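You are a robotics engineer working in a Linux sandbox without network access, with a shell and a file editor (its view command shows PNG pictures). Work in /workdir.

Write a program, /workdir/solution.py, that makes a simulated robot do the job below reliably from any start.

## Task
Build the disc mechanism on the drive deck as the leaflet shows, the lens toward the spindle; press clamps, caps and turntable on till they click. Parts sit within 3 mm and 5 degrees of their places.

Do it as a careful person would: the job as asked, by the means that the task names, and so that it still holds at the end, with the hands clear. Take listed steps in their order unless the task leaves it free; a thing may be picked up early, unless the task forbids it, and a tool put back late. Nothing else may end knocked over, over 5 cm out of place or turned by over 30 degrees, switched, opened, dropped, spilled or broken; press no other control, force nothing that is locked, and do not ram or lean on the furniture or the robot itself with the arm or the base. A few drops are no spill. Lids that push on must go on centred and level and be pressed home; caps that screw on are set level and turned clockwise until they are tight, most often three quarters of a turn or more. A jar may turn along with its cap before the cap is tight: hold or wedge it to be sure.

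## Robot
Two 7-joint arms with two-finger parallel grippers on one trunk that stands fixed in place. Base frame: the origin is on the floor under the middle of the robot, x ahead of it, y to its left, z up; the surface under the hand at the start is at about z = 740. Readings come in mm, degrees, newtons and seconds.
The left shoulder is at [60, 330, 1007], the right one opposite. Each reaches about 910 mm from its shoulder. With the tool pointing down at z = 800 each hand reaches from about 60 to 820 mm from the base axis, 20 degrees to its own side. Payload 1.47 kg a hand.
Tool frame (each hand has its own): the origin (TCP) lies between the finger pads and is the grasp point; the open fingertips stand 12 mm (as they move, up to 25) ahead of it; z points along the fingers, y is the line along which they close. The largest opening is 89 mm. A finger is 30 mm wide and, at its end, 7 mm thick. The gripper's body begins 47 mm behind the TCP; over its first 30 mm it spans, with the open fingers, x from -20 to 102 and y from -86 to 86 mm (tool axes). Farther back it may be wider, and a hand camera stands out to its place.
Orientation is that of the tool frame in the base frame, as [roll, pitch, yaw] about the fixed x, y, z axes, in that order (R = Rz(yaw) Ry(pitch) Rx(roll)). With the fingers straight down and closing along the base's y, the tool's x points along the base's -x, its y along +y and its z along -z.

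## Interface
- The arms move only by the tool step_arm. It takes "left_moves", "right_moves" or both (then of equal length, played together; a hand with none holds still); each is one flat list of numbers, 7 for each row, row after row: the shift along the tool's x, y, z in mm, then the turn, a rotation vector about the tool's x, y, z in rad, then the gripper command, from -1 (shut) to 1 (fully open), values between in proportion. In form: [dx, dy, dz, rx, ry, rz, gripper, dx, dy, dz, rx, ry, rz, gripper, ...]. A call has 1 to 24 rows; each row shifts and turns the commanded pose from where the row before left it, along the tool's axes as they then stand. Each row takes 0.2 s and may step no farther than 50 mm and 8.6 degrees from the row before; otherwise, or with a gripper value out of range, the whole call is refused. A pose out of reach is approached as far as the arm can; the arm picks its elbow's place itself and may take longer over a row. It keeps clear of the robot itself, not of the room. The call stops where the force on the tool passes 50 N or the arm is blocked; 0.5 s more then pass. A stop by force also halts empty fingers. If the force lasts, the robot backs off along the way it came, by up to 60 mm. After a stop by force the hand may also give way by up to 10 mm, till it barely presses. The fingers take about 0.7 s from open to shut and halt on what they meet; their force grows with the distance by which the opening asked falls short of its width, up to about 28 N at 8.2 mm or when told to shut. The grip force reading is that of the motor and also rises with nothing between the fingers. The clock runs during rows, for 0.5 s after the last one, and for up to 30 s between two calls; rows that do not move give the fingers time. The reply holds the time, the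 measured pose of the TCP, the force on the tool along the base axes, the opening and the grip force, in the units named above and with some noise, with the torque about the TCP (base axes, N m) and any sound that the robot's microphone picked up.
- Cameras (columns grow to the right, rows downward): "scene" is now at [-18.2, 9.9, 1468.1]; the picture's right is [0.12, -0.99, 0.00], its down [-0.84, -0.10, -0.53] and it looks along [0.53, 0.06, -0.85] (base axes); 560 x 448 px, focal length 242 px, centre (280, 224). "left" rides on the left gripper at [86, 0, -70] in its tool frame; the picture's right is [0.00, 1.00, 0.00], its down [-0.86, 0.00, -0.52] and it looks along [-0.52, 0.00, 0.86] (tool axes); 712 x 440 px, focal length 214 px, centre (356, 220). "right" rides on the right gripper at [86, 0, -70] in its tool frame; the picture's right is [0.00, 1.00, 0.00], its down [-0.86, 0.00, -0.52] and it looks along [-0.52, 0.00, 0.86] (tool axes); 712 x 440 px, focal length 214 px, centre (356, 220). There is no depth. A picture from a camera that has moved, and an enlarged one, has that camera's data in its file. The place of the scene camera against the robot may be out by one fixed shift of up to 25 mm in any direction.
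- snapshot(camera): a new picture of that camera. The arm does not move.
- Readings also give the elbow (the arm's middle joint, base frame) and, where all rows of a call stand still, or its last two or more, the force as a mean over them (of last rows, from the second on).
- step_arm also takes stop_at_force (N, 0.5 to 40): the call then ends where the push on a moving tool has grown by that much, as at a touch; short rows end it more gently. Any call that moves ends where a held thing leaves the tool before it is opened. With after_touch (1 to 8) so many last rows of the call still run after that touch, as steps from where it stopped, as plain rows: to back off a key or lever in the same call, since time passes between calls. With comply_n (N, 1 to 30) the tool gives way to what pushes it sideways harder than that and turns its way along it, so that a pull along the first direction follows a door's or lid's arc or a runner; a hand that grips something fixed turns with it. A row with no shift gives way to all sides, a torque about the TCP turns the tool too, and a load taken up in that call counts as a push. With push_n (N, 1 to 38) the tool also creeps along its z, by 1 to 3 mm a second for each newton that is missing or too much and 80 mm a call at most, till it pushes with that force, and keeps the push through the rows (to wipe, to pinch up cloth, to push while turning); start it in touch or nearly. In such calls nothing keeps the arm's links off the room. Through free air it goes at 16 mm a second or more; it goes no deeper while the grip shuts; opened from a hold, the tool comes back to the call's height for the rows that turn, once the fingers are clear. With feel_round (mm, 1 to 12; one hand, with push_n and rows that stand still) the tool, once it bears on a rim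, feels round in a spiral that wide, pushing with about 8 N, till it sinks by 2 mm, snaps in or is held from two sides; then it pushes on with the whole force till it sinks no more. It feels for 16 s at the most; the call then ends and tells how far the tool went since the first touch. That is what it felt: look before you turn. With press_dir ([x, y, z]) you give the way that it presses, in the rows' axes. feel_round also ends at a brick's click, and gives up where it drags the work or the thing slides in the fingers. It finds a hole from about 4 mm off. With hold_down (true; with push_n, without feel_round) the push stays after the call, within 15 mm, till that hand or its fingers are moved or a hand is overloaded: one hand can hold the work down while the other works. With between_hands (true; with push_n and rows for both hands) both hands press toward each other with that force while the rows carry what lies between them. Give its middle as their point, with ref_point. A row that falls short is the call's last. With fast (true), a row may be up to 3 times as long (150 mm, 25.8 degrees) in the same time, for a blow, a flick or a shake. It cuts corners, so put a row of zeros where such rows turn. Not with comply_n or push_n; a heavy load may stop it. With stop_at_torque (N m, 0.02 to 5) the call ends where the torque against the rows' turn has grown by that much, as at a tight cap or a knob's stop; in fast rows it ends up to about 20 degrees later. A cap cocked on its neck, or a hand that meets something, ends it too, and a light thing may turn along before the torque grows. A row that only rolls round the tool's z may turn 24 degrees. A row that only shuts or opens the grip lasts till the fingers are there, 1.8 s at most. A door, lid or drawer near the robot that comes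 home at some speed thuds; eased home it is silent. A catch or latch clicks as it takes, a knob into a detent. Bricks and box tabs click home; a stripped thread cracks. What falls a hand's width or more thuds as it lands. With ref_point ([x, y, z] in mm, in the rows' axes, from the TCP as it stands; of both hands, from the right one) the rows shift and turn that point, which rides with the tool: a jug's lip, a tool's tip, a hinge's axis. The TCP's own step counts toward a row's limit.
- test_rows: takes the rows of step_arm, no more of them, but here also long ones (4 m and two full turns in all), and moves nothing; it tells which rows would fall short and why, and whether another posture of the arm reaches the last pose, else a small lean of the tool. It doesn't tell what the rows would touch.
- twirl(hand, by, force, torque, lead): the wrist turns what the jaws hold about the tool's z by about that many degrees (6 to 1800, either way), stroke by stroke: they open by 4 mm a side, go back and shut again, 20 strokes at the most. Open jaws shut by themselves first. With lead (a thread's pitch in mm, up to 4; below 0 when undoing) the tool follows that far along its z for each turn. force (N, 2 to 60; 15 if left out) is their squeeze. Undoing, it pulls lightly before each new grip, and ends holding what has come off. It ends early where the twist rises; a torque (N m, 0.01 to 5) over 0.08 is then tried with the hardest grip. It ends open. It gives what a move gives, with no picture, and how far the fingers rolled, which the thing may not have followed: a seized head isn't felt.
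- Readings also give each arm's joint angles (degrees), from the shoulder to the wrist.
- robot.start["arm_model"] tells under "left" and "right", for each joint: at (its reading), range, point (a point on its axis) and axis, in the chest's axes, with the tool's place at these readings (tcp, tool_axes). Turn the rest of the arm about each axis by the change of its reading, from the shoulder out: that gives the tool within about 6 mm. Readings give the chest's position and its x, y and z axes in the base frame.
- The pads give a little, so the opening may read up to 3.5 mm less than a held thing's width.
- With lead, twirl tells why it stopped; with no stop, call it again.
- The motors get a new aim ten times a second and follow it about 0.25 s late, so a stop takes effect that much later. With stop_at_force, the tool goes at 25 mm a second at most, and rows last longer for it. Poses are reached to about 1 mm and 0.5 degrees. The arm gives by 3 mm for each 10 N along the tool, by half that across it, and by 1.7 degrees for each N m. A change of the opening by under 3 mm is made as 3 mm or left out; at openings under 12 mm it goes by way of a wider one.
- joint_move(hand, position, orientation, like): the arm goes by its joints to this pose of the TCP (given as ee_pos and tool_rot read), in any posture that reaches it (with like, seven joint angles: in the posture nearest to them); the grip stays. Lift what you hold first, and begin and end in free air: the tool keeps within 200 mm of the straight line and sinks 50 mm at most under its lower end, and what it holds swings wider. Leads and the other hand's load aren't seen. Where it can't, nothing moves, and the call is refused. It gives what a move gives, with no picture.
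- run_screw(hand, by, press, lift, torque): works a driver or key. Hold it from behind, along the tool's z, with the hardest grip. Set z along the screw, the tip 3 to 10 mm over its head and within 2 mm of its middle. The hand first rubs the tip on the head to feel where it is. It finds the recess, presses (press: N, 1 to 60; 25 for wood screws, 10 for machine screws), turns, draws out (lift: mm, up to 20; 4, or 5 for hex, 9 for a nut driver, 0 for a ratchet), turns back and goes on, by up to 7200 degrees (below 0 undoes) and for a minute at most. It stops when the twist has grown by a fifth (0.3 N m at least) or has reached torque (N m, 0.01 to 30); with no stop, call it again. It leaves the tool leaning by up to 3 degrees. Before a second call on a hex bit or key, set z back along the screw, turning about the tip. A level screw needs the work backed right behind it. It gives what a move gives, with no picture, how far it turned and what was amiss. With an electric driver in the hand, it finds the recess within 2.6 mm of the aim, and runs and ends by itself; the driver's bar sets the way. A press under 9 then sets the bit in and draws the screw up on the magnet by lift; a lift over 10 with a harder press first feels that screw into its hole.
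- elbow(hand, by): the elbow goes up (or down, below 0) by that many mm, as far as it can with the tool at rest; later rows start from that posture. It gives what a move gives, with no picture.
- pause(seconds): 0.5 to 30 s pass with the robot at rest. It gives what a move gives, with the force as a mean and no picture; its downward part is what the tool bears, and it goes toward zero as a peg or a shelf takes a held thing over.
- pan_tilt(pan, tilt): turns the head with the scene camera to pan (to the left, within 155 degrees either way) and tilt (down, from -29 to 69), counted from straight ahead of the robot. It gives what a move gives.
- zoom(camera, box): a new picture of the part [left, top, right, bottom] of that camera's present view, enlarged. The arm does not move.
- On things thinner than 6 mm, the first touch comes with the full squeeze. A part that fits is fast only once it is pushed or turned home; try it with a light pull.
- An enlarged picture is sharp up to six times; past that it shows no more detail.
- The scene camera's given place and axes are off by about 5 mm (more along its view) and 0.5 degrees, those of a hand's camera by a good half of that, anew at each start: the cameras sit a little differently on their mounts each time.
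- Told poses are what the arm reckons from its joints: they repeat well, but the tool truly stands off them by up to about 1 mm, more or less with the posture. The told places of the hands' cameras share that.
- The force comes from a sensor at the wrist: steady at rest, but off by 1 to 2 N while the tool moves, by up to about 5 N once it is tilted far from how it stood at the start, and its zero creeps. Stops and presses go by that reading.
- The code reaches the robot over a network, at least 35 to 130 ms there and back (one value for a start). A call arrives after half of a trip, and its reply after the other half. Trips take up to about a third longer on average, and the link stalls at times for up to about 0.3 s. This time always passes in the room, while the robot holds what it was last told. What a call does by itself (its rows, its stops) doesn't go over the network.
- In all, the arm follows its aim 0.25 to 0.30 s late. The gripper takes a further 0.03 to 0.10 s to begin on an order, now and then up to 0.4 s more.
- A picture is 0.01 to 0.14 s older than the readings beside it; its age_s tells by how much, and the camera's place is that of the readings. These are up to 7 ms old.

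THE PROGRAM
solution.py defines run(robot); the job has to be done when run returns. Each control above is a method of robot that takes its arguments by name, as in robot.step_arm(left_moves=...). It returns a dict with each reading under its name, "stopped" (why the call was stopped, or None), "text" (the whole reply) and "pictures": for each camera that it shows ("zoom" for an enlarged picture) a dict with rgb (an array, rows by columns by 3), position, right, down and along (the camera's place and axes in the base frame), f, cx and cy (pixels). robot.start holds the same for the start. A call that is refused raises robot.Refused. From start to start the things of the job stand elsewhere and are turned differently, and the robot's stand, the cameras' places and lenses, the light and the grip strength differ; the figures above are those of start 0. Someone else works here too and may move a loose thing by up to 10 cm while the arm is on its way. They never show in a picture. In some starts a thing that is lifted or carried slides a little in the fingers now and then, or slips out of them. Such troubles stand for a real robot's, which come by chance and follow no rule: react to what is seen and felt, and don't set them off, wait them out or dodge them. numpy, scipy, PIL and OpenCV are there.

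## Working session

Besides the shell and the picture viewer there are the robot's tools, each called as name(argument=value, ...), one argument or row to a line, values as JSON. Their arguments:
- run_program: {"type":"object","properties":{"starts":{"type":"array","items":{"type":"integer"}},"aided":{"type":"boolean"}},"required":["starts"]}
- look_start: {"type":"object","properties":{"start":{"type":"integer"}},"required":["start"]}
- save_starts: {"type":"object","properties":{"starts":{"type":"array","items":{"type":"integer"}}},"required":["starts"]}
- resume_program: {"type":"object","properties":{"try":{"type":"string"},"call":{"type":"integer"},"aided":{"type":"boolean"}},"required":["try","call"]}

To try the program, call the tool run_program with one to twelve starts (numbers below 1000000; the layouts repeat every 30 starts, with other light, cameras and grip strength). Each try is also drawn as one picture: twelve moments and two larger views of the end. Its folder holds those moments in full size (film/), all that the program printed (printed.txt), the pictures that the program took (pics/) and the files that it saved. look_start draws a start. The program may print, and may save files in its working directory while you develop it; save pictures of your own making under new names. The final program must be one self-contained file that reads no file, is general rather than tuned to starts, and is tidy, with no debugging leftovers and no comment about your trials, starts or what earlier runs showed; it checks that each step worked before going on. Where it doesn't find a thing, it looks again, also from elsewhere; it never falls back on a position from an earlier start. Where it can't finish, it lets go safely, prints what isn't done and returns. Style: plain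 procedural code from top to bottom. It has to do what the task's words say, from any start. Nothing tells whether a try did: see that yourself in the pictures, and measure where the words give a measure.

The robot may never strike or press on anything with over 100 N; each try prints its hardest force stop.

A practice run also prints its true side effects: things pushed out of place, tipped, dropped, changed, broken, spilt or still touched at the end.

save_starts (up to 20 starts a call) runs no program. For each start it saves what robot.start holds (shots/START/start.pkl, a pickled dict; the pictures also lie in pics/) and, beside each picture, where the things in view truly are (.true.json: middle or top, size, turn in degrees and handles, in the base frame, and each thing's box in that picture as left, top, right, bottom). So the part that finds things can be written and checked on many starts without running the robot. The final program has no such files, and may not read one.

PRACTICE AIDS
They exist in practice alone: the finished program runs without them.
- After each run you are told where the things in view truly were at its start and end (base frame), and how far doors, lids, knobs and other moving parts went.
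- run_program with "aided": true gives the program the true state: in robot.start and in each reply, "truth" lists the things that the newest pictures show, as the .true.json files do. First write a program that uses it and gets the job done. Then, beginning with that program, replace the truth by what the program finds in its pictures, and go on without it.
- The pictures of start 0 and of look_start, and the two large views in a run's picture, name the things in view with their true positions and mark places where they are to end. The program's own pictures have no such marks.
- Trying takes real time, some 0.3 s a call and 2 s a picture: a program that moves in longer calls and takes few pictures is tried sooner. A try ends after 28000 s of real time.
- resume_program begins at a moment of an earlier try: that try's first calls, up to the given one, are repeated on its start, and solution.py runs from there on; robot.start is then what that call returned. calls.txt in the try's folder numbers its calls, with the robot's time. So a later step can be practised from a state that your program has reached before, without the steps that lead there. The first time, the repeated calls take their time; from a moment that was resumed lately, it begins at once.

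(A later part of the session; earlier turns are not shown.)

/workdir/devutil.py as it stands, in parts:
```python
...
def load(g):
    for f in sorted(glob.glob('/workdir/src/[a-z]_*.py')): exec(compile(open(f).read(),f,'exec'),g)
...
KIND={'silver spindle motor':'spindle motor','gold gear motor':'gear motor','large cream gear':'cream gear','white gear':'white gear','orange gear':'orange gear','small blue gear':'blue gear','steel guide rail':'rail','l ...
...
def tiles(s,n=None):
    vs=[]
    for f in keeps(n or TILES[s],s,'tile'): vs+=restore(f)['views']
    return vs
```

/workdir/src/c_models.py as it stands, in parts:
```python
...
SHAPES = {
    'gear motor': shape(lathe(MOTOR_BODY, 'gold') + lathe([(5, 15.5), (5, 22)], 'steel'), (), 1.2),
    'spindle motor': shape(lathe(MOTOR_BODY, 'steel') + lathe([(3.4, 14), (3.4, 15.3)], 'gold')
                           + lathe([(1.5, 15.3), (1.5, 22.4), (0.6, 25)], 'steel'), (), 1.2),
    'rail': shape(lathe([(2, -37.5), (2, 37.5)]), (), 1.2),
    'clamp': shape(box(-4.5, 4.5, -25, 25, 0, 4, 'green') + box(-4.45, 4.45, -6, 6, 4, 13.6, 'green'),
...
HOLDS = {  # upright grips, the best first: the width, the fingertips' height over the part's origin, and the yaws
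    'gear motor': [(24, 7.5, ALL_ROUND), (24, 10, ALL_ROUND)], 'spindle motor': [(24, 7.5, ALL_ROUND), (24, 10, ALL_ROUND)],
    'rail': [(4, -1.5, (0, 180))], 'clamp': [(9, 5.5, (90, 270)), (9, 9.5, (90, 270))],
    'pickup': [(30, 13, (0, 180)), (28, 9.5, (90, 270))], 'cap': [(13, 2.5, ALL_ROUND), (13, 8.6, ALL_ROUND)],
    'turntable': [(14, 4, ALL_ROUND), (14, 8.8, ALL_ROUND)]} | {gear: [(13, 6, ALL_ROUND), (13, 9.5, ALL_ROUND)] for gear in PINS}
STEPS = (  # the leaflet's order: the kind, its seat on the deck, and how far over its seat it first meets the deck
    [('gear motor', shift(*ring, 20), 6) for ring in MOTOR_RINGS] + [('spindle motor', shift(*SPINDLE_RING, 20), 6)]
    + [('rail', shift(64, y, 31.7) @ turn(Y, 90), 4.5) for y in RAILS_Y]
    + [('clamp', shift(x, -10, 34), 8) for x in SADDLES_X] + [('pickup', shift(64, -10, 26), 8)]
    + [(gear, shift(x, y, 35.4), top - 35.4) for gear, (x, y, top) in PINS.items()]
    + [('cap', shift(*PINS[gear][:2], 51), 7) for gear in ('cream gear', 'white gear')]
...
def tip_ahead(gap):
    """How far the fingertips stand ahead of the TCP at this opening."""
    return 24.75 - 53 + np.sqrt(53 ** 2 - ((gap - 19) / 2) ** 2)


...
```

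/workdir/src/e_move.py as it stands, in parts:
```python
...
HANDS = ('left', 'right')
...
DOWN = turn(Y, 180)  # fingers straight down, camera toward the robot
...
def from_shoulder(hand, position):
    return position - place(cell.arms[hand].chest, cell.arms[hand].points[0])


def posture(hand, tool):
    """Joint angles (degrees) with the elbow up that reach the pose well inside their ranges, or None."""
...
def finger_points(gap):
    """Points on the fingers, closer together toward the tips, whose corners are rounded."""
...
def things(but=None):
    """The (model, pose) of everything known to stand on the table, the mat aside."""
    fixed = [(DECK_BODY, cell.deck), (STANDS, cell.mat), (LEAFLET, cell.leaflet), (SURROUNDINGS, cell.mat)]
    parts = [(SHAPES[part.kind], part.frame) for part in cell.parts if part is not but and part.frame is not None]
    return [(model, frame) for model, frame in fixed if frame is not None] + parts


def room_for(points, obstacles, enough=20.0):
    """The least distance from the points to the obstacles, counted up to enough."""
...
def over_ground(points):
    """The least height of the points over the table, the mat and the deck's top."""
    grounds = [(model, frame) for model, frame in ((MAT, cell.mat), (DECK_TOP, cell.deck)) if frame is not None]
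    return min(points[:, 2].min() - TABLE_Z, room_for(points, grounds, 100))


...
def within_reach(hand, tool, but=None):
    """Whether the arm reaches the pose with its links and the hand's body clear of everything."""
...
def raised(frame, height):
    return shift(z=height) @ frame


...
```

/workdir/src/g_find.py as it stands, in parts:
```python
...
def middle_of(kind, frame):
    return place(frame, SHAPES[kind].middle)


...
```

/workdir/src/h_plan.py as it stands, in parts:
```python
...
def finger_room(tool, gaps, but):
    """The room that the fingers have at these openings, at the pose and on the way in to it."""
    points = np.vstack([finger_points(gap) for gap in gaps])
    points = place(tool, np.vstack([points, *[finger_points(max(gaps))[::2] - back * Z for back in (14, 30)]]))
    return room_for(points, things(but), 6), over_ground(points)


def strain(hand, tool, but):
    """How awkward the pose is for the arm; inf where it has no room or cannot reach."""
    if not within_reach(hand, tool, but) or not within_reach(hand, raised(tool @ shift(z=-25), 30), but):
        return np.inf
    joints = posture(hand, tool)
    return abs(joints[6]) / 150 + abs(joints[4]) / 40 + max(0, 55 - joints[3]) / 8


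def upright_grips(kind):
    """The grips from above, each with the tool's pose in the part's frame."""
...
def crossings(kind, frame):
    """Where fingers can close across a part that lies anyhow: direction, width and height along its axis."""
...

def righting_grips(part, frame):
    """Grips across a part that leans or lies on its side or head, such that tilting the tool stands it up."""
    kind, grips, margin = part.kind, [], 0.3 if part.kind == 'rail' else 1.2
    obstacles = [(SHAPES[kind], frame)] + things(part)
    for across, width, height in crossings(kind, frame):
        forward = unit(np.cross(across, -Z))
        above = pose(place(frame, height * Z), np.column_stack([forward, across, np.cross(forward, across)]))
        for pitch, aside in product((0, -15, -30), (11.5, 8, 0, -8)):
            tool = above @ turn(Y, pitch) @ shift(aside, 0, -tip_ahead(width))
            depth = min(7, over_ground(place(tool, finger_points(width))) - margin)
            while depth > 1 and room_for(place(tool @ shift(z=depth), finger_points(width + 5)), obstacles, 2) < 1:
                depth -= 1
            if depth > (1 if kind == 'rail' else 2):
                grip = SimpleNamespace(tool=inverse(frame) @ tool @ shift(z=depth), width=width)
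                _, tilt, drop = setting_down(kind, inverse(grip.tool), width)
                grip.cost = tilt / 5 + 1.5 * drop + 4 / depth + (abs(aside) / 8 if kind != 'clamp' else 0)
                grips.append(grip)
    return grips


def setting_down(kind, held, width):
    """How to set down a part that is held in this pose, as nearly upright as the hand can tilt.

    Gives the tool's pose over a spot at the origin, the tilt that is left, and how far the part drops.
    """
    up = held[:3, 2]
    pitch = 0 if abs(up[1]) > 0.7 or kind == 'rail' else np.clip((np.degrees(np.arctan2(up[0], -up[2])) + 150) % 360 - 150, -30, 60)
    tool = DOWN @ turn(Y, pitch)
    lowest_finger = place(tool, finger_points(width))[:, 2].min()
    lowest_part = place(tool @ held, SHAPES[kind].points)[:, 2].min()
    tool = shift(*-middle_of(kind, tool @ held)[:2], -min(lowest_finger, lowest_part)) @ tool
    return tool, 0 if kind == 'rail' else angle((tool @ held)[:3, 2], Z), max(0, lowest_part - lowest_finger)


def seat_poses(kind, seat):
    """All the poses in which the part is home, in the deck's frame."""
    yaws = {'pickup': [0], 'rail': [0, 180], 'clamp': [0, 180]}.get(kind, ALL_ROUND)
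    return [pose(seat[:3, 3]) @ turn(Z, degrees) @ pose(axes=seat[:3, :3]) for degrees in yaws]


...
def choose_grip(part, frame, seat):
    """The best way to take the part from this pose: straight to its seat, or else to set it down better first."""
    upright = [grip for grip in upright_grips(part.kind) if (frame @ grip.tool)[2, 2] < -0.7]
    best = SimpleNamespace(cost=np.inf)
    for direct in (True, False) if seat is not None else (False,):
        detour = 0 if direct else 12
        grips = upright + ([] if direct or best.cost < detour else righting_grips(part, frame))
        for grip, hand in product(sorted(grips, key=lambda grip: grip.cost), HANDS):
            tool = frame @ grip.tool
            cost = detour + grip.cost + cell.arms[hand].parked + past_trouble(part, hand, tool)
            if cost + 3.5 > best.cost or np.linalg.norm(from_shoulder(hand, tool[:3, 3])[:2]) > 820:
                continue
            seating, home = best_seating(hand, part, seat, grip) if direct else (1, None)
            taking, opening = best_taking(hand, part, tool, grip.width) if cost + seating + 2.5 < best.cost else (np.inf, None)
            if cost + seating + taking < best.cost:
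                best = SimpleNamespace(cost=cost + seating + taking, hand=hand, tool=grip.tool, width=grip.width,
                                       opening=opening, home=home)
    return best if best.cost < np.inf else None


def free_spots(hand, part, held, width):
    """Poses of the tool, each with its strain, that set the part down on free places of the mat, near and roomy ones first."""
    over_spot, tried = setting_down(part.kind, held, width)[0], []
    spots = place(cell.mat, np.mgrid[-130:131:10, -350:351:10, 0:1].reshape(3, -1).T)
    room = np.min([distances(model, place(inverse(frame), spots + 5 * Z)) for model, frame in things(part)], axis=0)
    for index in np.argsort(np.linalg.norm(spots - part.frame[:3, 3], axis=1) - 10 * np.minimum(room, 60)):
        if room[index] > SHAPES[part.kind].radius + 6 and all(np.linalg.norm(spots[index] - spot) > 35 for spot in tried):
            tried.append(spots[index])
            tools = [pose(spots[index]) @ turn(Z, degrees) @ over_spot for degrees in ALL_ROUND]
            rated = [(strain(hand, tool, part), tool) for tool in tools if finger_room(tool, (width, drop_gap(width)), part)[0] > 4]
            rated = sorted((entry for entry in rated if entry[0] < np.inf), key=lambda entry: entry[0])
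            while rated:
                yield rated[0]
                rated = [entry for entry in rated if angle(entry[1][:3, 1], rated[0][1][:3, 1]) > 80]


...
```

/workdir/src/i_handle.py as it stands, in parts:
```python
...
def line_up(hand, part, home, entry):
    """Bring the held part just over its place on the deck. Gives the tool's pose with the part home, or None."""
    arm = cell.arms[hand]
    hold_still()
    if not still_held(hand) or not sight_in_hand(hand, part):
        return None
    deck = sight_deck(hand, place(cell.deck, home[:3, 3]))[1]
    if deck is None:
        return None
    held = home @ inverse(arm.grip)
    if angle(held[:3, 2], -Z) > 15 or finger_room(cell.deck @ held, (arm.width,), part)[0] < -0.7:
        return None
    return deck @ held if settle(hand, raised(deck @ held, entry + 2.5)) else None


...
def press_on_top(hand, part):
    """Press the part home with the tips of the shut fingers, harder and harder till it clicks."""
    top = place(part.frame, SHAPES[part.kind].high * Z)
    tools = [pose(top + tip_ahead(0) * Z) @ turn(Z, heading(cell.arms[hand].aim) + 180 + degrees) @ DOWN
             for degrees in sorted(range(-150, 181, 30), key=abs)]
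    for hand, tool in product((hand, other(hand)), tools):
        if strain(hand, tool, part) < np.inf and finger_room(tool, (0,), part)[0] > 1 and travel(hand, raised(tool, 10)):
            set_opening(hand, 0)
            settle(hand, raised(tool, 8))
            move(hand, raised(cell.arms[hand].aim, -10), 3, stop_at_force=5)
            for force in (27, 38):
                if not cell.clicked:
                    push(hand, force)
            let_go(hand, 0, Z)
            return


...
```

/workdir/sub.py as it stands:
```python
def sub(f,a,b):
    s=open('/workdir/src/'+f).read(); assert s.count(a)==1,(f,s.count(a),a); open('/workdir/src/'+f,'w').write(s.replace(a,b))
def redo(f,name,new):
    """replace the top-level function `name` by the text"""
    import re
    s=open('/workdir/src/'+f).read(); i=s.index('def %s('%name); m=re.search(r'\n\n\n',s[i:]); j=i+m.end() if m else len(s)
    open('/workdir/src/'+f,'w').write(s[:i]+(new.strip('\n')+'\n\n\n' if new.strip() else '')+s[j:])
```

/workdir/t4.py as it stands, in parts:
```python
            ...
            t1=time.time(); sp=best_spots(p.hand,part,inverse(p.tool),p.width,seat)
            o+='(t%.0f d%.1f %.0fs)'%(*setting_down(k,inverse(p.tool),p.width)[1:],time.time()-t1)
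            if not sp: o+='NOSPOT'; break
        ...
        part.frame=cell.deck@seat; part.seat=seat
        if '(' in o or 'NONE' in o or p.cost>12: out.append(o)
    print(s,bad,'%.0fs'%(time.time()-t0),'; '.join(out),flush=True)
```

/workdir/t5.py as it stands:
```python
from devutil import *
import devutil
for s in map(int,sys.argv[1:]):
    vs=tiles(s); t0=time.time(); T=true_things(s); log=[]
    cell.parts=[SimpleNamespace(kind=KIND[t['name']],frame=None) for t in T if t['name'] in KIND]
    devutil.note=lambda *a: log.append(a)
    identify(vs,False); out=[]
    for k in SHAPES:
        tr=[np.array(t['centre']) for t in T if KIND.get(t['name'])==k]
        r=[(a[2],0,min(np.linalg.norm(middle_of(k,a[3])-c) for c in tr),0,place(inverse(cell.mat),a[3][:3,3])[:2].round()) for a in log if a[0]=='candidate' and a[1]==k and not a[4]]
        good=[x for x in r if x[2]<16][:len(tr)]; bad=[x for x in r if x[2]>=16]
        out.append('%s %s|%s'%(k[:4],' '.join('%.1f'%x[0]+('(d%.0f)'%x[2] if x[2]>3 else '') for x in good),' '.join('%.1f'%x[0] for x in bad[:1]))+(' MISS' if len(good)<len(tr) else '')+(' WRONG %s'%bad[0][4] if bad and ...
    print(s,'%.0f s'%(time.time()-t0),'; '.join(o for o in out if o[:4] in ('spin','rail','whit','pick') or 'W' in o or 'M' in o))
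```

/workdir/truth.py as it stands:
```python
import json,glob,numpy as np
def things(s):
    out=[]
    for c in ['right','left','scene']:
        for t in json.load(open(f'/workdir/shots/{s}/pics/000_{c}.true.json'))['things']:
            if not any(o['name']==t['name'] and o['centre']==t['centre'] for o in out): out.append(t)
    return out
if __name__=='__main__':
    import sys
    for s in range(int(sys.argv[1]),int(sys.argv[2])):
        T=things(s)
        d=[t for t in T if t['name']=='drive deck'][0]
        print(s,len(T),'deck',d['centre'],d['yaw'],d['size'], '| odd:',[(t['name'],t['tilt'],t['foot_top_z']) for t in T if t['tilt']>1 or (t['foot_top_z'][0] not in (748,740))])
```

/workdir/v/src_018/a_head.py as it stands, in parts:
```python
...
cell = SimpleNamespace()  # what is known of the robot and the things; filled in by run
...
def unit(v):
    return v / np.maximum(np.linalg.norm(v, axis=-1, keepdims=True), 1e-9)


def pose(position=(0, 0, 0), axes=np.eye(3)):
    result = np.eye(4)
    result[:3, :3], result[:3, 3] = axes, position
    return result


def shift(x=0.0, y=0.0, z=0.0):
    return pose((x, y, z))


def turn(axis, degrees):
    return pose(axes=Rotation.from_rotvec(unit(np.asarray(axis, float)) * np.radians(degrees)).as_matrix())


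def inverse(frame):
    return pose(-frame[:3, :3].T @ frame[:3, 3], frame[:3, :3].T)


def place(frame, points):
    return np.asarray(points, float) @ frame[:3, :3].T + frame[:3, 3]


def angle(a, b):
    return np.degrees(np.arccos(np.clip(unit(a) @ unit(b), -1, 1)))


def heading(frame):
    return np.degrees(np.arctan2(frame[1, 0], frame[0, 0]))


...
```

View /workdir/v/a.png

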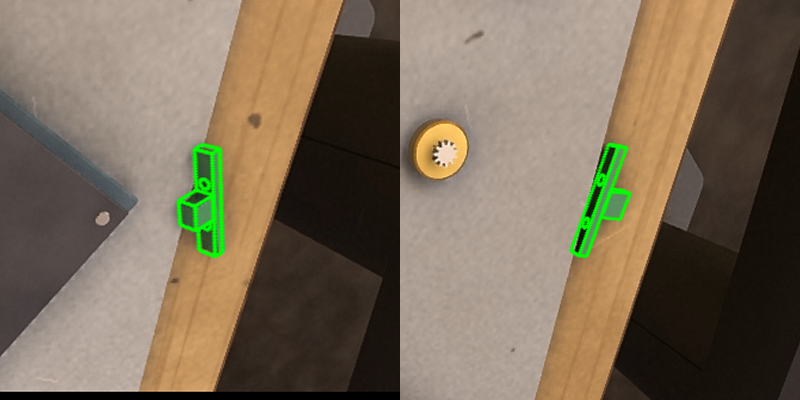

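```bash
cd /workdir && export OMP_NUM_THREADS=1 OPENBLAS_NUM_THREADS=1; cat > t18.py <<'E'
from devutil import *
np.set_printoptions(precision=1,suppress=True)
vs=tiles(11); cell.parts=pickle.load(open('v/parts11.pkl','rb')); cell.seatings={}
part=cell.parts[1]; k,seat,e=STEPS[1]
print((cell.deck@seat)[:3,3],[np.linalg.norm(from_shoulder(h,(cell.deck@seat)[:3,3])[:2]) for h in HANDS], place(inverse(cell.mat),(cell.deck@seat)[:3,3]))
g=upright_grips(k)[0]
for h in HANDS:
    for home in seat_poses(k,seat)[::4]:
        t=cell.deck@home@g.tool; print(h,np.round(finger_room(t,(24,29),part)[0],1),posture(h,t),within_reach(h,t,part),within_reach(h,raised(t,55),part),strain(h,t,part))
for s in range(20):
    d=[t for t in true_things(s) if t['name']=='drive deck'][0]; D=shift(*d['centre'][:2],748)@turn(Z,d['yaw'])
    print(int(max(min(np.linalg.norm(from_shoulder(h,(D@st)[:3,3])[:2]) for h in HANDS) for _,st,_ in STEPS)),int(max(min(np.linalg.norm(from_shoulder(h,np.array(t['centre']))[:2]) for h in HANDS) for t in true_things(s) if t['name'] in KIND)),end=' | ')
for z in (775,830,880,930): print(z,max(r for r in range(600,860,5) if posture('right',shift(60+r,-330,z)@turn(Z,90)@DOWN) is not None))
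E
python3 t18.py
```

```text
[717.9 -15.7 768. ] [np.float64(743.2244222898784), np.float64(729.1187196623362)] [128.   69.8  20. ]
left 0.6 None False False inf
left -3.3 None False False inf
left -3.3 None False False inf
left 0.6 None False False inf
left -3.3 None False False inf
left -3.3 None False False inf
right 0.6 None False False inf
right -3.3 None False False inf
right -3.3 None False False inf
right 0.6 None False False inf
right -3.3 None False False inf
right -3.3 None False False inf
564 561 | 653 702 | 650 599 | 547 632 | 576 579 | 654 634 | 605 477 | 593 585 | 501 486 | 637 542 | 570 662 | 727 617 | 501 517 | 635 634 | 578 593 | 697 667 | 538 604 | 675 636 | 641 736 | 535 569 | 775 720
830 720
880 710
930 700
```

```bash
cd /workdir && cat > /tmp/e3.py <<'E'
import sys; sys.path.insert(0,'/workdir')
from sub import *
redo('h_plan.py','upright_grips','''
def over_origin(height, width, aside, pitch):
    """The tool over the origin, moved aside and pitched about its lower corner, which is at this height."""
    corner = -15 * np.sign(pitch)
    return shift(aside, 0, height) @ DOWN @ shift(x=corner) @ turn(Y, pitch) @ shift(-corner, 0, -tip_ahead(width))


def upright_grips(kind):
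    """The grips from above, each with the tool's pose in the part's frame; pitched ones reach nearer and farther."""
    upright = turn(Y, -90) if kind == 'rail' else np.eye(4)
    ways = [(6, 0), (11, 0), (20, 0), (30, 0), (40, 0)] if kind == 'rail' else [(7, 0), (11.5, 0), (8, -10), (10, -20)]
    ways = [(0, 0)] + [(side * aside, side * pitch) for aside, pitch in ways for side in (-1, 1)]
    return [SimpleNamespace(tool=upright @ turn(Z, degrees) @ over_origin(height, width, aside, pitch),
                            width=width, cost=abs(aside) / 3 + abs(pitch) / 5 + 5 * rank)
            for rank, (width, height, yaws) in enumerate(HOLDS[kind]) for degrees in yaws for aside, pitch in ways]
''')
redo('h_plan.py','righting_grips','''
def deepest(tool, width, obstacles, margin):
    """How far, up to 7 mm, the fingers can go on from this pose and stay this much over the ground."""
    fingers, depth = np.vstack([finger_points(width)[::3], finger_points(width + 5)]), 7
    while depth > 0:
        points = place(tool @ shift(z=depth), fingers)
        lack = -over_ground(points - margin * Z)
        lack = lack if lack > 0 else 1 - room_for(place(tool @ shift(z=depth), finger_points(width + 5)), obstacles, 2)
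        if lack <= 0:
            break
        depth -= max(lack, 0.3)
    return depth


def righting_grips(part, frame):
    """Grips across a part that leans or lies on its side or head, such that tilting the tool stands it up."""
    kind, grips = part.kind, []
    obstacles = [(SHAPES[kind], frame)] + things(part)
    for across, width, height in crossings(kind, frame):
        forward = unit(np.cross(across, -Z))
        above = pose(place(frame, height * Z), np.column_stack([forward, across, np.cross(forward, across)]))
        for pitch, aside in [(0, 13.5), (0, -13.5), (15, 11.5), *product((0, -15, -30), (11.5, 8, 0, -8, -11.5))]:
            tool = above @ turn(Y, pitch) @ shift(aside, 0, -tip_ahead(width))
            depth = deepest(tool, width, obstacles, 0.3 if kind == 'rail' else 1.2)
            if depth > (1 if kind == 'rail' else 2):
                grip = SimpleNamespace(tool=inverse(frame) @ tool @ shift(z=depth), width=width)
                grip.cost = (setting_down(kind, inverse(grip.tool), width)[0] + 4 / depth
                             + abs(aside) / 8 * (kind != 'clamp') + 4 * (abs(aside) > 12))
                grips.append(grip)
    return grips
''')
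redo('h_plan.py','setting_down','''
def setting_down(kind, held, width):
    """How to set down a part that is held in this pose, as nearly upright as the hand can tilt without dropping it.

    Gives the cost of the tilt and drop that are left, and the tool's pose over a spot at the origin.
    """
    points, found = place(held, SHAPES[kind].points), []
    for pitch in range(-30, 61, 5):
        tool = DOWN @ turn(Y, pitch)
        up = tool[2, :3]
        lowest_finger, lowest_part = (finger_points(width) @ up).min(), (points @ up).min()
        tilt = abs(angle(held[:3, 2], up) - 90 * (kind == 'rail'))
        found.append((tilt / 5 + 1.5 * max(0, lowest_part - lowest_finger) + abs(pitch) / 200,
                      shift(*-middle_of(kind, tool @ held)[:2], -min(lowest_finger, lowest_part)) @ tool))
    return min(found, key=lambda entry: entry[0])
''')
sub('h_plan.py',"setting_down(part.kind, held, width)[0], []","setting_down(part.kind, held, width)[1], []")
sub('h_plan.py',"if (frame @ grip.tool)[2, 2] < -0.7]","if (frame @ grip.tool)[2, 2] < -0.75]")
sub('i_handle.py',"-Z) > 15 or","-Z) > 28 or")
sub('i_handle.py','''    tools = [pose(top + tip_ahead(0) * Z) @ turn(Z, heading(cell.arms[hand].aim) + 180 + degrees) @ DOWN
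             for degrees in sorted(range(-150, 181, 30), key=abs)]''','''    tools = [pose(top) @ turn(Z, heading(cell.arms[hand].aim) + 180 + degrees) @ over_origin(0, 0, aside, pitch)
             for aside, pitch in ((0, 0), (-14, 12)) for degrees in sorted(range(-150, 181, 30), key=abs)]''')
E
python3 /tmp/e3.py; sed -i "s/o+='(t%.0f d%.1f %.0fs)'%(\*setting_down(k,inverse(p.tool),p.width)\[1:\],time.time()-t1)/o+='(c%.0f w%.0f %.0fs)'%(setting_down(k,inverse(p.tool),p.width)[0],p.width,time.time()-t1)/; s/p.cost>12/p.cost>10/" t4.py
export OMP_NUM_THREADS=1 OPENBLAS_NUM_THREADS=1; (python3 t4.py 2 7 8 10 11 > o1.txt 2>&1 &  python3 t4.py 13 15 16 17 18 > o2.txt 2>&1; wait); cat o1.txt o2.txt
```

```text
2 [] 15s clam r29(c12 w50 4s) r24(c6 w50 0s) r5; clam r24(c6 w50 1s) r5
7 [] 10s clam r24(c6 w50 0s) r5; clam r24(c6 w50 0s) r5
8 [] 19s clam r24(c6 w50 0s) r5; clam r24(c6 w50 0s) r5; cap r43(c24 w13 4s) r24(c6 w13 2s) r4
10 [] 13s rail r20(c0 w75 0s) r4; clam r27(c10 w50 3s) r23(c6 w50 0s) r5; clam l29(c6 w50 0s) l5
11 [] 12s gear r11; clam r23(c6 w50 0s) r6; clam r24(c6 w50 0s) r6
13 [] 22s clam r29(c11 w50 4s) r24(c6 w50 1s) r5; clam r31(c13 w50 5s) r23(c6 w50 0s) r5
15 [] 11s clam r24(c6 w50 0s) r5; clam r24(c6 w50 0s) r6; pick r12
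16 [] 11s clam r24(c6 w50 0s) r5; clam r24(c6 w50 0s) r6
17 [] 9s clam r23(c6 w50 0s) r5; clam r24(c6 w50 0s) r5
18 [] 13s gear r22(c3 w24 2s) r7; clam r23(c6 w50 0s) r5; clam r23(c6 w50 0s) r6
```

```bash
cd /workdir && sed -i 's/frame=None) for t/frame=None,seat=None) for t/; s/vs=tiles(s); t0/vs=tiles(s); cell.blanks={k:[] for k in SHAPES}; t0/' t5.py; cat > lint.py <<'E'
"""undefined and unused top-level names, long lines in solution.py"""
import ast,builtins,sys,re
src=open(sys.argv[1] if sys.argv[1:] else 'solution.py').read(); t=ast.parse(src)
bound=set(dir(builtins)); used={}
for n in ast.walk(t):
    if isinstance(n,(ast.FunctionDef,ast.ClassDef)): bound.add(n.name)
    elif isinstance(n,ast.arg): bound.add(n.arg)
    elif isinstance(n,ast.alias): bound.add((n.asname or n.name).split('.')[0])
    elif isinstance(n,ast.ExceptHandler): bound.add(n.name)
    elif isinstance(n,ast.Name):
        if isinstance(n.ctx,ast.Store): bound.add(n.id)
        else: used[n.id]=n.lineno
print('undefined',{k:v for k,v in used.items() if k not in bound})
top=[n.name for n in t.body if isinstance(n,ast.FunctionDef)]+[x.id for n in t.body if isinstance(n,ast.Assign) for g in n.targets for x in ast.walk(g) if isinstance(x,ast.Name)]
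print('unused',[k for k in top if k not in used]); print('longest',max(map(len,src.splitlines())),'lines',len(src.splitlines()))
E
python3 lint.py
```

```text
undefined {}
unused ['run']
longest 232 lines 1832
```

run_program(
  starts=[0,3,4,5,6,7,8,9,10,11],
)

```text
start 0: the program ran to its end; ended at 1055 s after 827 calls; force stops 0; side effects: none; picture: runs/019_start0/film.png
truly, at the start (base frame, mm): drive deck middle [452.0, -7.0, 777.0], turned -176.0 degrees; silver spindle motor middle [332.0, -168.0, 760.0], turned 139.0 degrees; gold gear motor middle [425.0, -299.0, 759.0], turned -1.0 degrees; gold gear motor middle [495.0, -317.0, 759.0], turned -176.0 degrees; large cream gear middle [499.0, 245.0, 755.0], turned -89.0 degrees; white gear middle [354.0, 262.0, 755.0], turned -66.0 degrees; orange gear middle [502.0, 432.0, 755.0], turned 30.0 degrees; small blue gear middle [508.0, 321.0, 755.0], turned -22.0 degrees; steel guide rail middle [461.0, -164.0, 750.0], turned 29.0 degrees; steel guide rail middle [595.0, -158.0, 750.0], turned -55.0 degrees; laser pickup middle [320.0, -266.0, 757.0], turned -180.0 degrees; red gear cap middle [420.0, 493.0, 746.0], turned 26.0 degrees; red gear cap middle [436.0, 237.0, 754.0], turned 11.0 degrees; green rail clamp middle [514.0, -233.0, 752.0], turned 129.0 degrees; green rail clamp middle [491.0, -281.0, 752.0], turned 117.0 degrees; black turntable middle [290.0, 327.0, 752.0], turned 64.0 degrees
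truly, at the end (base frame, mm): drive deck middle [453.0, -8.0, 777.0], turned -176.0 degrees; silver spindle motor middle [449.0, 2.0, 780.0], turned 113.0 degrees; gold gear motor middle [537.0, 44.0, 779.0], turned 32.0 degrees; gold gear motor middle [369.0, -52.0, 779.0], turned -156.0 degrees; large cream gear middle [525.0, -9.0, 791.0], turned -114.0 degrees; white gear middle [393.0, -50.0, 791.0], turned -63.0 degrees; orange gear middle [518.0, 35.0, 791.0], turned 35.0 degrees; small blue gear middle [493.0, -36.0, 791.0], turned 12.0 degrees; steel guide rail middle [389.0, -22.0, 780.0], turned -176.0 degrees; steel guide rail middle [387.0, 18.0, 780.0], turned 4.0 degrees; laser pickup middle [388.0, -2.0, 783.0], turned -176.0 degrees; red gear cap middle [394.0, -50.0, 805.0], turned -60.0 degrees; red gear cap middle [525.0, -9.0, 805.0], turned -15.0 degrees; green rail clamp middle [422.0, 0.0, 789.0], turned 4.0 degrees; green rail clamp middle [354.0, -5.0, 789.0], turned 4.0 degrees; black turntable middle [449.0, 2.0, 791.0], turned -38.0 degrees
The mechanism is built.

start 3: the program ran to its end; ended at 951 s after 778 calls; force stops 1, the hardest at 50 N; side effects: none; picture: runs/019_start3/film.png
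truly, at the start (base frame, mm): drive deck middle [490.0, 187.0, 777.0], turned 5.0 degrees; silver spindle motor middle [483.0, -6.0, 760.0], turned -140.0 degrees; gold gear motor middle [558.0, 31.0, 759.0], turned 17.0 degrees; gold gear motor middle [382.0, -197.0, 755.0], turned -37.0 degrees; large cream gear middle [288.0, 554.0, 747.0], turned -53.0 degrees; white gear middle [468.0, 447.0, 755.0], turned -165.0 degrees; orange gear middle [346.0, 453.0, 755.0], turned -165.0 degrees; small blue gear middle [400.0, 481.0, 755.0], turned 80.0 degrees; steel guide rail middle [540.0, -239.0, 750.0], turned -18.0 degrees; steel guide rail middle [600.0, 1.0, 750.0], turned 98.0 degrees; laser pickup middle [459.0, 41.0, 757.0], turned -76.0 degrees; red gear cap middle [413.0, 424.0, 754.0], turned 161.0 degrees; red gear cap middle [281.0, 281.0, 746.0], turned 141.0 degrees; green rail clamp middle [427.0, -128.0, 752.0], turned 176.0 degrees; green rail clamp middle [406.0, 2.0, 752.0], turned 20.0 degrees; black turntable middle [391.0, 374.0, 755.0], turned 41.0 degrees
truly, at the end (base frame, mm): drive deck middle [490.0, 187.0, 777.0], turned 5.0 degrees; silver spindle motor middle [493.0, 177.0, 780.0], turned -90.0 degrees; gold gear motor middle [407.0, 135.0, 779.0], turned 52.0 degrees; gold gear motor middle [574.0, 232.0, 779.0], turned 76.0 degrees; large cream gear middle [418.0, 187.0, 791.0], turned -123.0 degrees; white gear middle [549.0, 230.0, 791.0], turned 171.0 degrees; orange gear middle [425.0, 143.0, 791.0], turned 178.0 degrees; small blue gear middle [450.0, 214.0, 791.0], turned 85.0 degrees; steel guide rail middle [553.0, 202.0, 780.0], turned 5.0 degrees; steel guide rail middle [557.0, 162.0, 780.0], turned -175.0 degrees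; laser pickup middle [555.0, 182.0, 783.0], turned 5.0 degrees; red gear cap middle [418.0, 187.0, 805.0], turned 123.0 degrees; red gear cap middle [549.0, 230.0, 805.0], turned 179.0 degrees; green rail clamp middle [589.0, 185.0, 789.0], turned -175.0 degrees; green rail clamp middle [521.0, 179.0, 789.0], turned -175.0 degrees; black turntable middle [493.0, 177.0, 791.0], turned 15.0 degrees
The mechanism is built.

start 4: the program ran to its end; ended at 832 s after 688 calls; force stops 0; side effects: none; picture: runs/019_start4/film.png
truly, at the start (base frame, mm): drive deck middle [482.0, 95.0, 777.0], turned -3.0 degrees; silver spindle motor middle [422.0, -274.0, 760.0], turned 3.0 degrees; gold gear motor middle [363.0, -299.0, 759.0], turned -176.0 degrees; gold gear motor middle [533.0, -303.0, 759.0], turned -171.0 degrees; large cream gear middle [486.0, 241.0, 755.0], turned 152.0 degrees; white gear middle [389.0, 349.0, 755.0], turned -77.0 degrees; orange gear middle [391.0, 422.0, 755.0], turned 113.0 degrees; small blue gear middle [472.0, 419.0, 755.0], turned -77.0 degrees; steel guide rail middle [497.0, -35.0, 750.0], turned -161.0 degrees; steel guide rail middle [562.0, -40.0, 750.0], turned 162.0 degrees; laser pickup middle [419.0, -37.0, 757.0], turned -145.0 degrees; red gear cap middle [517.0, 434.0, 754.0], turned 2.0 degrees; red gear cap middle [312.0, 371.0, 754.0], turned 49.0 degrees; green rail clamp middle [430.0, -186.0, 752.0], turned -168.0 degrees; green rail clamp middle [475.0, -283.0, 752.0], turned 24.0 degrees; black turntable middle [318.0, 332.0, 755.0], turned 106.0 degrees
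truly, at the end (base frame, mm): drive deck middle [482.0, 95.0, 777.0], turned -3.0 degrees; silver spindle motor middle [484.0, 85.0, 780.0], turned -15.0 degrees; gold gear motor middle [392.0, 54.0, 779.0], turned -119.0 degrees; gold gear motor middle [571.0, 129.0, 779.0], turned 157.0 degrees; large cream gear middle [410.0, 105.0, 791.0], turned 133.0 degrees; white gear middle [546.0, 130.0, 791.0], turned -89.0 degrees; orange gear middle [412.0, 61.0, 791.0], turned 110.0 degrees; small blue gear middle [446.0, 127.0, 791.0], turned -65.0 degrees; steel guide rail middle [544.0, 62.0, 780.0], turned 177.0 degrees; steel guide rail middle [546.0, 102.0, 780.0], turned 177.0 degrees; laser pickup middle [546.0, 82.0, 783.0], turned -3.0 degrees; red gear cap middle [546.0, 130.0, 805.0], turned -31.0 degrees; red gear cap middle [411.0, 105.0, 805.0], turned 0.0 degrees; green rail clamp middle [580.0, 80.0, 789.0], turned -3.0 degrees; green rail clamp middle [512.0, 83.0, 789.0], turned 177.0 degrees; black turntable middle [484.0, 85.0, 791.0], turned 89.0 degrees
The mechanism is built.

start 5: the program ran to its end; ended at 1322 s after 944 calls; force stops 0; side effects: none; picture: runs/019_start5/film.png
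truly, at the start (base frame, mm): drive deck middle [611.0, -72.0, 777.0], turned -94.0 degrees; silver spindle motor middle [494.0, -454.0, 756.0], turned 176.0 degrees; gold gear motor middle [434.0, -362.0, 759.0], turned 103.0 degrees; gold gear motor middle [595.0, -403.0, 759.0], turned 132.0 degrees; large cream gear middle [560.0, 194.0, 755.0], turned -68.0 degrees; white gear middle [489.0, 305.0, 755.0], turned 88.0 degrees; orange gear middle [481.0, -147.0, 755.0], turned -172.0 degrees; small blue gear middle [692.0, 269.0, 755.0], turned -169.0 degrees; steel guide rail middle [541.0, -444.0, 750.0], turned 86.0 degrees; steel guide rail middle [668.0, -382.0, 750.0], turned -128.0 degrees; laser pickup middle [450.0, -302.0, 757.0], turned 151.0 degrees; red gear cap middle [607.0, 120.0, 754.0], turned -45.0 degrees; red gear cap middle [585.0, 281.0, 754.0], turned 171.0 degrees; green rail clamp middle [571.0, -255.0, 752.0], turned 0.0 degrees; green rail clamp middle [389.0, -280.0, 744.0], turned -173.0 degrees; black turntable middle [571.0, 380.0, 747.0], turned 12.0 degrees
truly, at the end (base frame, mm): drive deck middle [611.0, -72.0, 777.0], turned -94.0 degrees; silver spindle motor middle [601.0, -73.0, 780.0], turned -7.0 degrees; gold gear motor middle [642.0, -161.0, 779.0], turned 143.0 degrees; gold gear motor middle [573.0, 19.0, 779.0], turned -128.0 degrees; large cream gear middle [623.0, -1.0, 791.0], turned -88.0 degrees; white gear middle [644.0, -137.0, 791.0], turned 68.0 degrees; orange gear middle [579.0, -1.0, 791.0], turned 158.0 degrees; small blue gear middle [644.0, -37.0, 791.0], turned 142.0 degrees; steel guide rail middle [616.0, -136.0, 780.0], turned -95.0 degrees; steel guide rail middle [576.0, -133.0, 780.0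], turned 86.0 degrees; laser pickup middle [596.0, -135.0, 783.0], turned -94.0 degrees; red gear cap middle [644.0, -137.0, 805.0], turned -65.0 degrees; red gear cap middle [623.0, -1.0, 805.0], turned 135.0 degrees; green rail clamp middle [593.0, -169.0, 789.0], turned -95.0 degrees; green rail clamp middle [599.0, -101.0, 789.0], turned -94.0 degrees; black turntable middle [601.0, -73.0, 791.0], turned -67.0 degrees
The mechanism is built.

start 6: the program ran to its end; ended at 1055 s after 822 calls; force stops 0; side effects: none; picture: runs/019_start6/film.png
truly, at the start (base frame, mm): drive deck middle [476.0, 24.0, 777.0], turned -3.0 degrees; silver spindle motor middle [340.0, -153.0, 760.0], turned 37.0 degrees; gold gear motor middle [291.0, -262.0, 759.0], turned 48.0 degrees; gold gear motor middle [320.0, -12.0, 759.0], turned 79.0 degrees; large cream gear middle [465.0, 426.0, 755.0], turned 179.0 degrees; white gear middle [300.0, 359.0, 755.0], turned -36.0 degrees; orange gear middle [493.0, 245.0, 755.0], turned -138.0 degrees; small blue gear middle [315.0, 434.0, 755.0], turned -134.0 degrees; steel guide rail middle [473.0, -194.0, 750.0], turned 92.0 degrees; steel guide rail middle [535.0, -280.0, 750.0], turned 34.0 degrees; laser pickup middle [421.0, -301.0, 757.0], turned 173.0 degrees; red gear cap middle [338.0, 478.0, 746.0], turned 84.0 degrees; red gear cap middle [333.0, 247.0, 754.0], turned 12.0 degrees; green rail clamp middle [271.0, -133.0, 752.0], turned -175.0 degrees; green rail clamp middle [407.0, -233.0, 752.0], turned -174.0 degrees; black turntable middle [274.0, -30.0, 755.0], turned 72.0 degrees
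truly, at the end (base frame, mm): drive deck middle [477.0, 24.0, 777.0], turned -3.0 degrees; silver spindle motor middle [478.0, 14.0, 780.0], turned 95.0 degrees; gold gear motor middle [386.0, -16.0, 779.0], turned 120.0 degrees; gold gear motor middle [566.0, 57.0, 779.0], turned 106.0 degrees; large cream gear middle [405.0, 35.0, 791.0], turned 130.0 degrees; white gear middle [541.0, 58.0, 791.0], turned -70.0 degrees; orange gear middle [406.0, -10.0, 791.0], turned -102.0 degrees; small blue gear middle [441.0, 57.0, 791.0], turned -123.0 degrees; steel guide rail middle [539.0, -10.0, 780.0], turned 177.0 degrees; steel guide rail middle [541.0, 30.0, 780.0], turned 177.0 degrees; laser pickup middle [540.0, 10.0, 783.0], turned -3.0 degrees; red gear cap middle [541.0, 58.0, 805.0], turned 24.0 degrees; red gear cap middle [405.0, 35.0, 805.0], turned -9.0 degrees; green rail clamp middle [506.0, 12.0, 789.0], turned -3.0 degrees; green rail clamp middle [574.0, 8.0, 789.0], turned 177.0 degrees; black turntable middle [478.0, 14.0, 791.0], turned 109.0 degrees
The mechanism is built.

start 7: the program ran to its end; ended at 932 s after 755 calls; force stops 0; side effects: none; picture: runs/019_start7/film.png
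truly, at the start (base frame, mm): drive deck middle [526.0, 37.0, 777.0], turned 96.0 degrees; silver spindle motor middle [390.0, -243.0, 760.0], turned 45.0 degrees; gold gear motor middle [508.0, -320.0, 759.0], turned -170.0 degrees; gold gear motor middle [471.0, -169.0, 759.0], turned -163.0 degrees; large cream gear middle [392.0, 436.0, 753.0], turned -31.0 degrees; white gear middle [503.0, 268.0, 755.0], turned 90.0 degrees; orange gear middle [396.0, 300.0, 755.0], turned -51.0 degrees; small blue gear middle [321.0, 110.0, 752.0], turned -21.0 degrees; steel guide rail middle [381.0, -81.0, 750.0], turned 121.0 degrees; steel guide rail middle [644.0, -285.0, 750.0], turned 96.0 degrees; laser pickup middle [422.0, -340.0, 756.0], turned -71.0 degrees; red gear cap middle [560.0, 368.0, 754.0], turned -123.0 degrees; red gear cap middle [447.0, 273.0, 754.0], turned -180.0 degrees; green rail clamp middle [561.0, -242.0, 752.0], turned -39.0 degrees; green rail clamp middle [364.0, -137.0, 752.0], turned -28.0 degrees; black turntable middle [322.0, 351.0, 755.0], turned 167.0 degrees
truly, at the end (base frame, mm): drive deck middle [526.0, 37.0, 777.0], turned 96.0 degrees; silver spindle motor middle [536.0, 39.0, 780.0], turned 126.0 degrees; gold gear motor middle [479.0, 119.0, 779.0], turned -104.0 degrees; gold gear motor middle [580.0, -47.0, 779.0], turned -174.0 degrees; large cream gear middle [527.0, -35.0, 791.0], turned -115.0 degrees; white gear middle [482.0, 95.0, 791.0], turned 39.0 degrees; orange gear middle [571.0, -27.0, 791.0], turned -121.0 degrees; small blue gear middle [499.0, -4.0, 791.0], turned 60.0 degrees; steel guide rail middle [510.0, 99.0, 780.0], turned 96.0 degrees; steel guide rail middle [549.0, 104.0, 780.0],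 turned -84.0 degrees; laser pickup middle [529.0, 102.0, 783.0], turned 96.0 degrees; red gear cap middle [482.0, 95.0, 805.0], turned -146.0 degrees; red gear cap middle [526.0, -36.0, 805.0], turned 156.0 degrees; green rail clamp middle [526.0, 135.0, 789.0], turned -84.0 degrees; green rail clamp middle [533.0, 68.0, 789.0], turned 95.0 degrees; black turntable middle [536.0, 39.0, 791.0], turned 98.0 degrees
The mechanism is built.

start 8: the program ran to its end; ended at 1017 s after 839 calls; force stops 1, the hardest at 57 N; side effects: none; picture: runs/019_start8/film.png
truly, at the start (base frame, mm): drive deck middle [436.0, 138.0, 777.0], turned 85.0 degrees; silver spindle motor middle [289.0, -298.0, 760.0], turned 7.0 degrees; gold gear motor middle [256.0, 60.0, 755.0], turned 48.0 degrees; gold gear motor middle [264.0, -253.0, 759.0], turned 164.0 degrees; large cream gear middle [365.0, 393.0, 755.0], turned 83.0 degrees; white gear middle [466.0, 410.0, 755.0], turned 59.0 degrees; orange gear middle [337.0, 336.0, 755.0], turned 84.0 degrees; small blue gear middle [504.0, 333.0, 755.0], turned 69.0 degrees; steel guide rail middle [330.0, -150.0, 750.0], turned 9.0 degrees; steel guide rail middle [520.0, -312.0, 750.0], turned -68.0 degrees; laser pickup middle [422.0, -286.0, 757.0], turned -38.0 degrees; red gear cap middle [247.0, 235.0, 746.0], turned -52.0 degrees; red gear cap middle [539.0, 413.0, 754.0], turned -142.0 degrees; green rail clamp middle [265.0, -104.0, 752.0], turned -5.0 degrees; green rail clamp middle [332.0, -18.0, 752.0], turned 95.0 degrees; black turntable middle [295.0, 444.0, 755.0], turned -55.0 degrees
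truly, at the end (base frame, mm): drive deck middle [436.0, 138.0, 777.0], turned 85.0 degrees; silver spindle motor middle [446.0, 139.0, 780.0], turned -13.0 degrees; gold gear motor middle [405.0, 227.0, 779.0], turned -124.0 degrees; gold gear motor middle [474.0, 47.0, 779.0], turned 174.0 degrees; large cream gear middle [424.0, 67.0, 791.0], turned 33.0 degrees; white gear middle [403.0, 203.0, 791.0], turned 38.0 degrees; orange gear middle [469.0, 67.0, 791.0], turned 4.0 degrees; small blue gear middle [403.0, 102.0, 791.0], turned 19.0 degrees; steel guide rail middle [471.0, 200.0, 780.0], turned -95.0 degrees; steel guide rail middle [431.0, 203.0, 780.0], turned 85.0 degrees; laser pickup middle [451.0, 201.0, 783.0], turned 85.0 degrees; red gear cap middle [404.0, 203.0, 805.0], turned -165.0 degrees; red gear cap middle [424.0, 67.0, 805.0], turned 168.0 degrees; green rail clamp middle [449.0, 167.0, 789.0], turned -95.0 degrees; green rail clamp middle [454.0, 235.0, 789.0], turned -95.0 degrees; black turntable middle [446.0, 139.0, 791.0], turned -163.0 degrees
The mechanism is built.

start 9: the program ran to its end; ended at 1004 s after 862 calls; force stops 0; side effects: none; picture: runs/019_start9/film.png
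truly, at the start (base frame, mm): drive deck middle [512.0, 1.0, 777.0], turned 1.0 degrees; silver spindle motor middle [430.0, -283.0, 760.0], turned 28.0 degrees; gold gear motor middle [408.0, -372.0, 759.0], turned 81.0 degrees; gold gear motor middle [287.0, -333.0, 759.0], turned -18.0 degrees; large cream gear middle [552.0, 149.0, 755.0], turned -99.0 degrees; white gear middle [399.0, 278.0, 755.0], turned -93.0 degrees; orange gear middle [553.0, 371.0, 747.0], turned 95.0 degrees; small blue gear middle [464.0, 192.0, 755.0], turned 77.0 degrees; steel guide rail middle [312.0, -112.0, 750.0], turned -35.0 degrees; steel guide rail middle [533.0, -287.0, 750.0], turned -96.0 degrees; laser pickup middle [471.0, -407.0, 757.0], turned -59.0 degrees; red gear cap middle [599.0, 306.0, 754.0], turned -114.0 degrees; red gear cap middle [434.0, 331.0, 754.0], turned 74.0 degrees; green rail clamp middle [472.0, -248.0, 752.0], turned 67.0 degrees; green rail clamp middle [336.0, -187.0, 752.0], turned 107.0 degrees; black turntable middle [598.0, 258.0, 755.0], turned -15.0 degrees
truly, at the end (base frame, mm): drive deck middle [512.0, 1.0, 777.0], turned 1.0 degrees; silver spindle motor middle [514.0, -9.0, 780.0], turned 29.0 degrees; gold gear motor middle [598.0, 40.0, 779.0], turned 52.0 degrees; gold gear motor middle [425.0, -46.0, 779.0], turned 57.0 degrees; large cream gear middle [440.0, 6.0, 791.0], turned -98.0 degrees; white gear middle [573.0, 40.0, 791.0], turned -92.0 degrees; orange gear middle [445.0, -38.0, 791.0], turned 111.0 degrees; small blue gear middle [474.0, 31.0, 791.0], turned 122.0 degrees; steel guide rail middle [576.0, 12.0, 780.0], turned 1.0 degrees; steel guide rail middle [577.0, -28.0, 780.0], turned 1.0 degrees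; laser pickup middle [576.0, -7.0, 783.0], turned 1.0 degrees; red gear cap middle [440.0, 6.0, 805.0], turned -157.0 degrees; red gear cap middle [573.0, 40.0, 805.0], turned 44.0 degrees; green rail clamp middle [610.0, -7.0, 789.0], turned 1.0 degrees; green rail clamp middle [542.0, -9.0, 789.0], turned 1.0 degrees; black turntable middle [514.0, -9.0, 791.0], turned -15.0 degrees
The mechanism is built.

start 10: the program ran to its end; ended at 1003 s after 787 calls; force stops 0; side effects: none; picture: runs/019_start10/film.png
truly, at the start (base frame, mm): drive deck middle [466.0, -49.0, 777.0], turned 49.0 degrees; silver spindle motor middle [419.0, -273.0, 760.0], turned 73.0 degrees; gold gear motor middle [370.0, -267.0, 759.0], turned 116.0 degrees; gold gear motor middle [335.0, -339.0, 759.0], turned 156.0 degrees; large cream gear middle [506.0, 267.0, 755.0], turned 156.0 degrees; white gear middle [562.0, 387.0, 747.0], turned 108.0 degrees; orange gear middle [562.0, 188.0, 755.0], turned -128.0 degrees; small blue gear middle [397.0, 315.0, 755.0], turned -175.0 degrees; steel guide rail middle [344.0, -391.0, 750.0], turned 13.0 degrees; steel guide rail middle [653.0, -34.0, 742.0], turned -96.0 degrees; laser pickup middle [468.0, -373.0, 757.0], turned -39.0 degrees; red gear cap middle [617.0, 282.0, 754.0], turned -145.0 degrees; red gear cap middle [511.0, 372.0, 746.0], turned 178.0 degrees; green rail clamp middle [285.0, -232.0, 744.0], turned -11.0 degrees; green rail clamp middle [310.0, -78.0, 751.0], turned 173.0 degrees; black turntable middle [392.0, 245.0, 755.0], turned 64.0 degrees
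truly, at the end (base frame, mm): drive deck middle [466.0, -49.0, 777.0], turned 49.0 degrees; silver spindle motor middle [474.0, -54.0, 780.0], turned 108.0 degrees; gold gear motor middle [494.0, 41.0, 779.0], turned 126.0 degrees; gold gear motor middle [443.0, -145.0, 779.0], turned -155.0 degrees; large cream gear middle [414.0, -99.0, 791.0], turned 115.0 degrees; white gear middle [477.0, 23.0, 791.0], turned 69.0 degrees; orange gear middle [450.0, -126.0, 791.0], turned 132.0 degrees; small blue gear middle [418.0, -58.0, 791.0], turned 99.0 degrees; steel guide rail middle [530.0, -20.0, 780.0], turned 49.0 degrees; steel guide rail middle [500.0, 6.0, 780.0], turned -131.0 degrees; laser pickup middle [515.0, -7.0, 783.0], turned 49.0 degrees; red gear cap middle [414.0, -99.0, 805.0], turned 158.0 degrees; red gear cap middle [477.0, 23.0, 805.0], turned 137.0 degrees; green rail clamp middle [537.0, 19.0, 789.0], turned -130.0 degrees; green rail clamp middle [493.0, -33.0, 789.0], turned -131.0 degrees; black turntable middle [474.0, -54.0, 791.0], turned -35.0 degrees
The mechanism is built.

start 11: the program ran to its end; ended at 811 s after 661 calls; force stops 0; side effects: none; picture: runs/019_start11/film.png
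truly, at the start (base frame, mm): drive deck middle [623.0, -14.0, 777.0], turned -26.0 degrees; silver spindle motor middle [589.0, -278.0, 760.0], turned -51.0 degrees; gold gear motor middle [465.0, -164.0, 759.0], turned -121.0 degrees; gold gear motor middle [446.0, -422.0, 759.0], turned 36.0 degrees; large cream gear middle [488.0, 332.0, 752.0], turned 175.0 degrees; white gear middle [675.0, 279.0, 755.0], turned 73.0 degrees; orange gear middle [500.0, 206.0, 755.0], turned -48.0 degrees; small blue gear middle [543.0, 276.0, 755.0], turned 135.0 degrees; steel guide rail middle [494.0, -184.0, 750.0], turned 88.0 degrees; steel guide rail middle [665.0, -332.0, 750.0], turned -123.0 degrees; laser pickup middle [445.0, -293.0, 757.0], turned -141.0 degrees; red gear cap middle [598.0, 228.0, 754.0], turned -78.0 degrees; red gear cap middle [588.0, 377.0, 746.0], turned -42.0 degrees; green rail clamp middle [636.0, -169.0, 752.0], turned -162.0 degrees; green rail clamp middle [576.0, -417.0, 752.0], turned -74.0 degrees; black turntable middle [442.0, 205.0, 752.0], turned 36.0 degrees
truly, at the end (base frame, mm): drive deck middle [624.0, -14.0, 777.0], turned -26.0 degrees; silver spindle motor middle [621.0, -24.0, 780.0], turned -136.0 degrees; gold gear motor middle [719.0, -17.0, 779.0], turned -156.0 degrees; gold gear motor middle [525.0, -16.0, 779.0], turned 58.0 degrees; large cream gear middle [562.0, 24.0, 791.0], turned 134.0 degrees; white gear middle [696.0, -6.0, 791.0], turned 46.0 degrees; orange gear middle [546.0, -18.0, 791.0], turned -43.0 degrees; small blue gear middle [603.0, 31.0, 791.0], turned 139.0 degrees; steel guide rail middle [668.0, -68.0, 780.0], turned -26.0 degrees; steel guide rail middle [686.0, -32.0, 780.0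], turned 155.0 degrees; laser pickup middle [677.0, -51.0, 783.0], turned -25.0 degrees; red gear cap middle [696.0, -6.0, 805.0], turned -82.0 degrees; red gear cap middle [562.0, 24.0, 805.0], turned -68.0 degrees; green rail clamp middle [646.0, -36.0, 789.0], turned 154.0 degrees; green rail clamp middle [708.0, -65.0, 789.0], turned 155.0 degrees; black turntable middle [621.0, -24.0, 791.0], turned -70.0 degrees
The mechanism is built.
```

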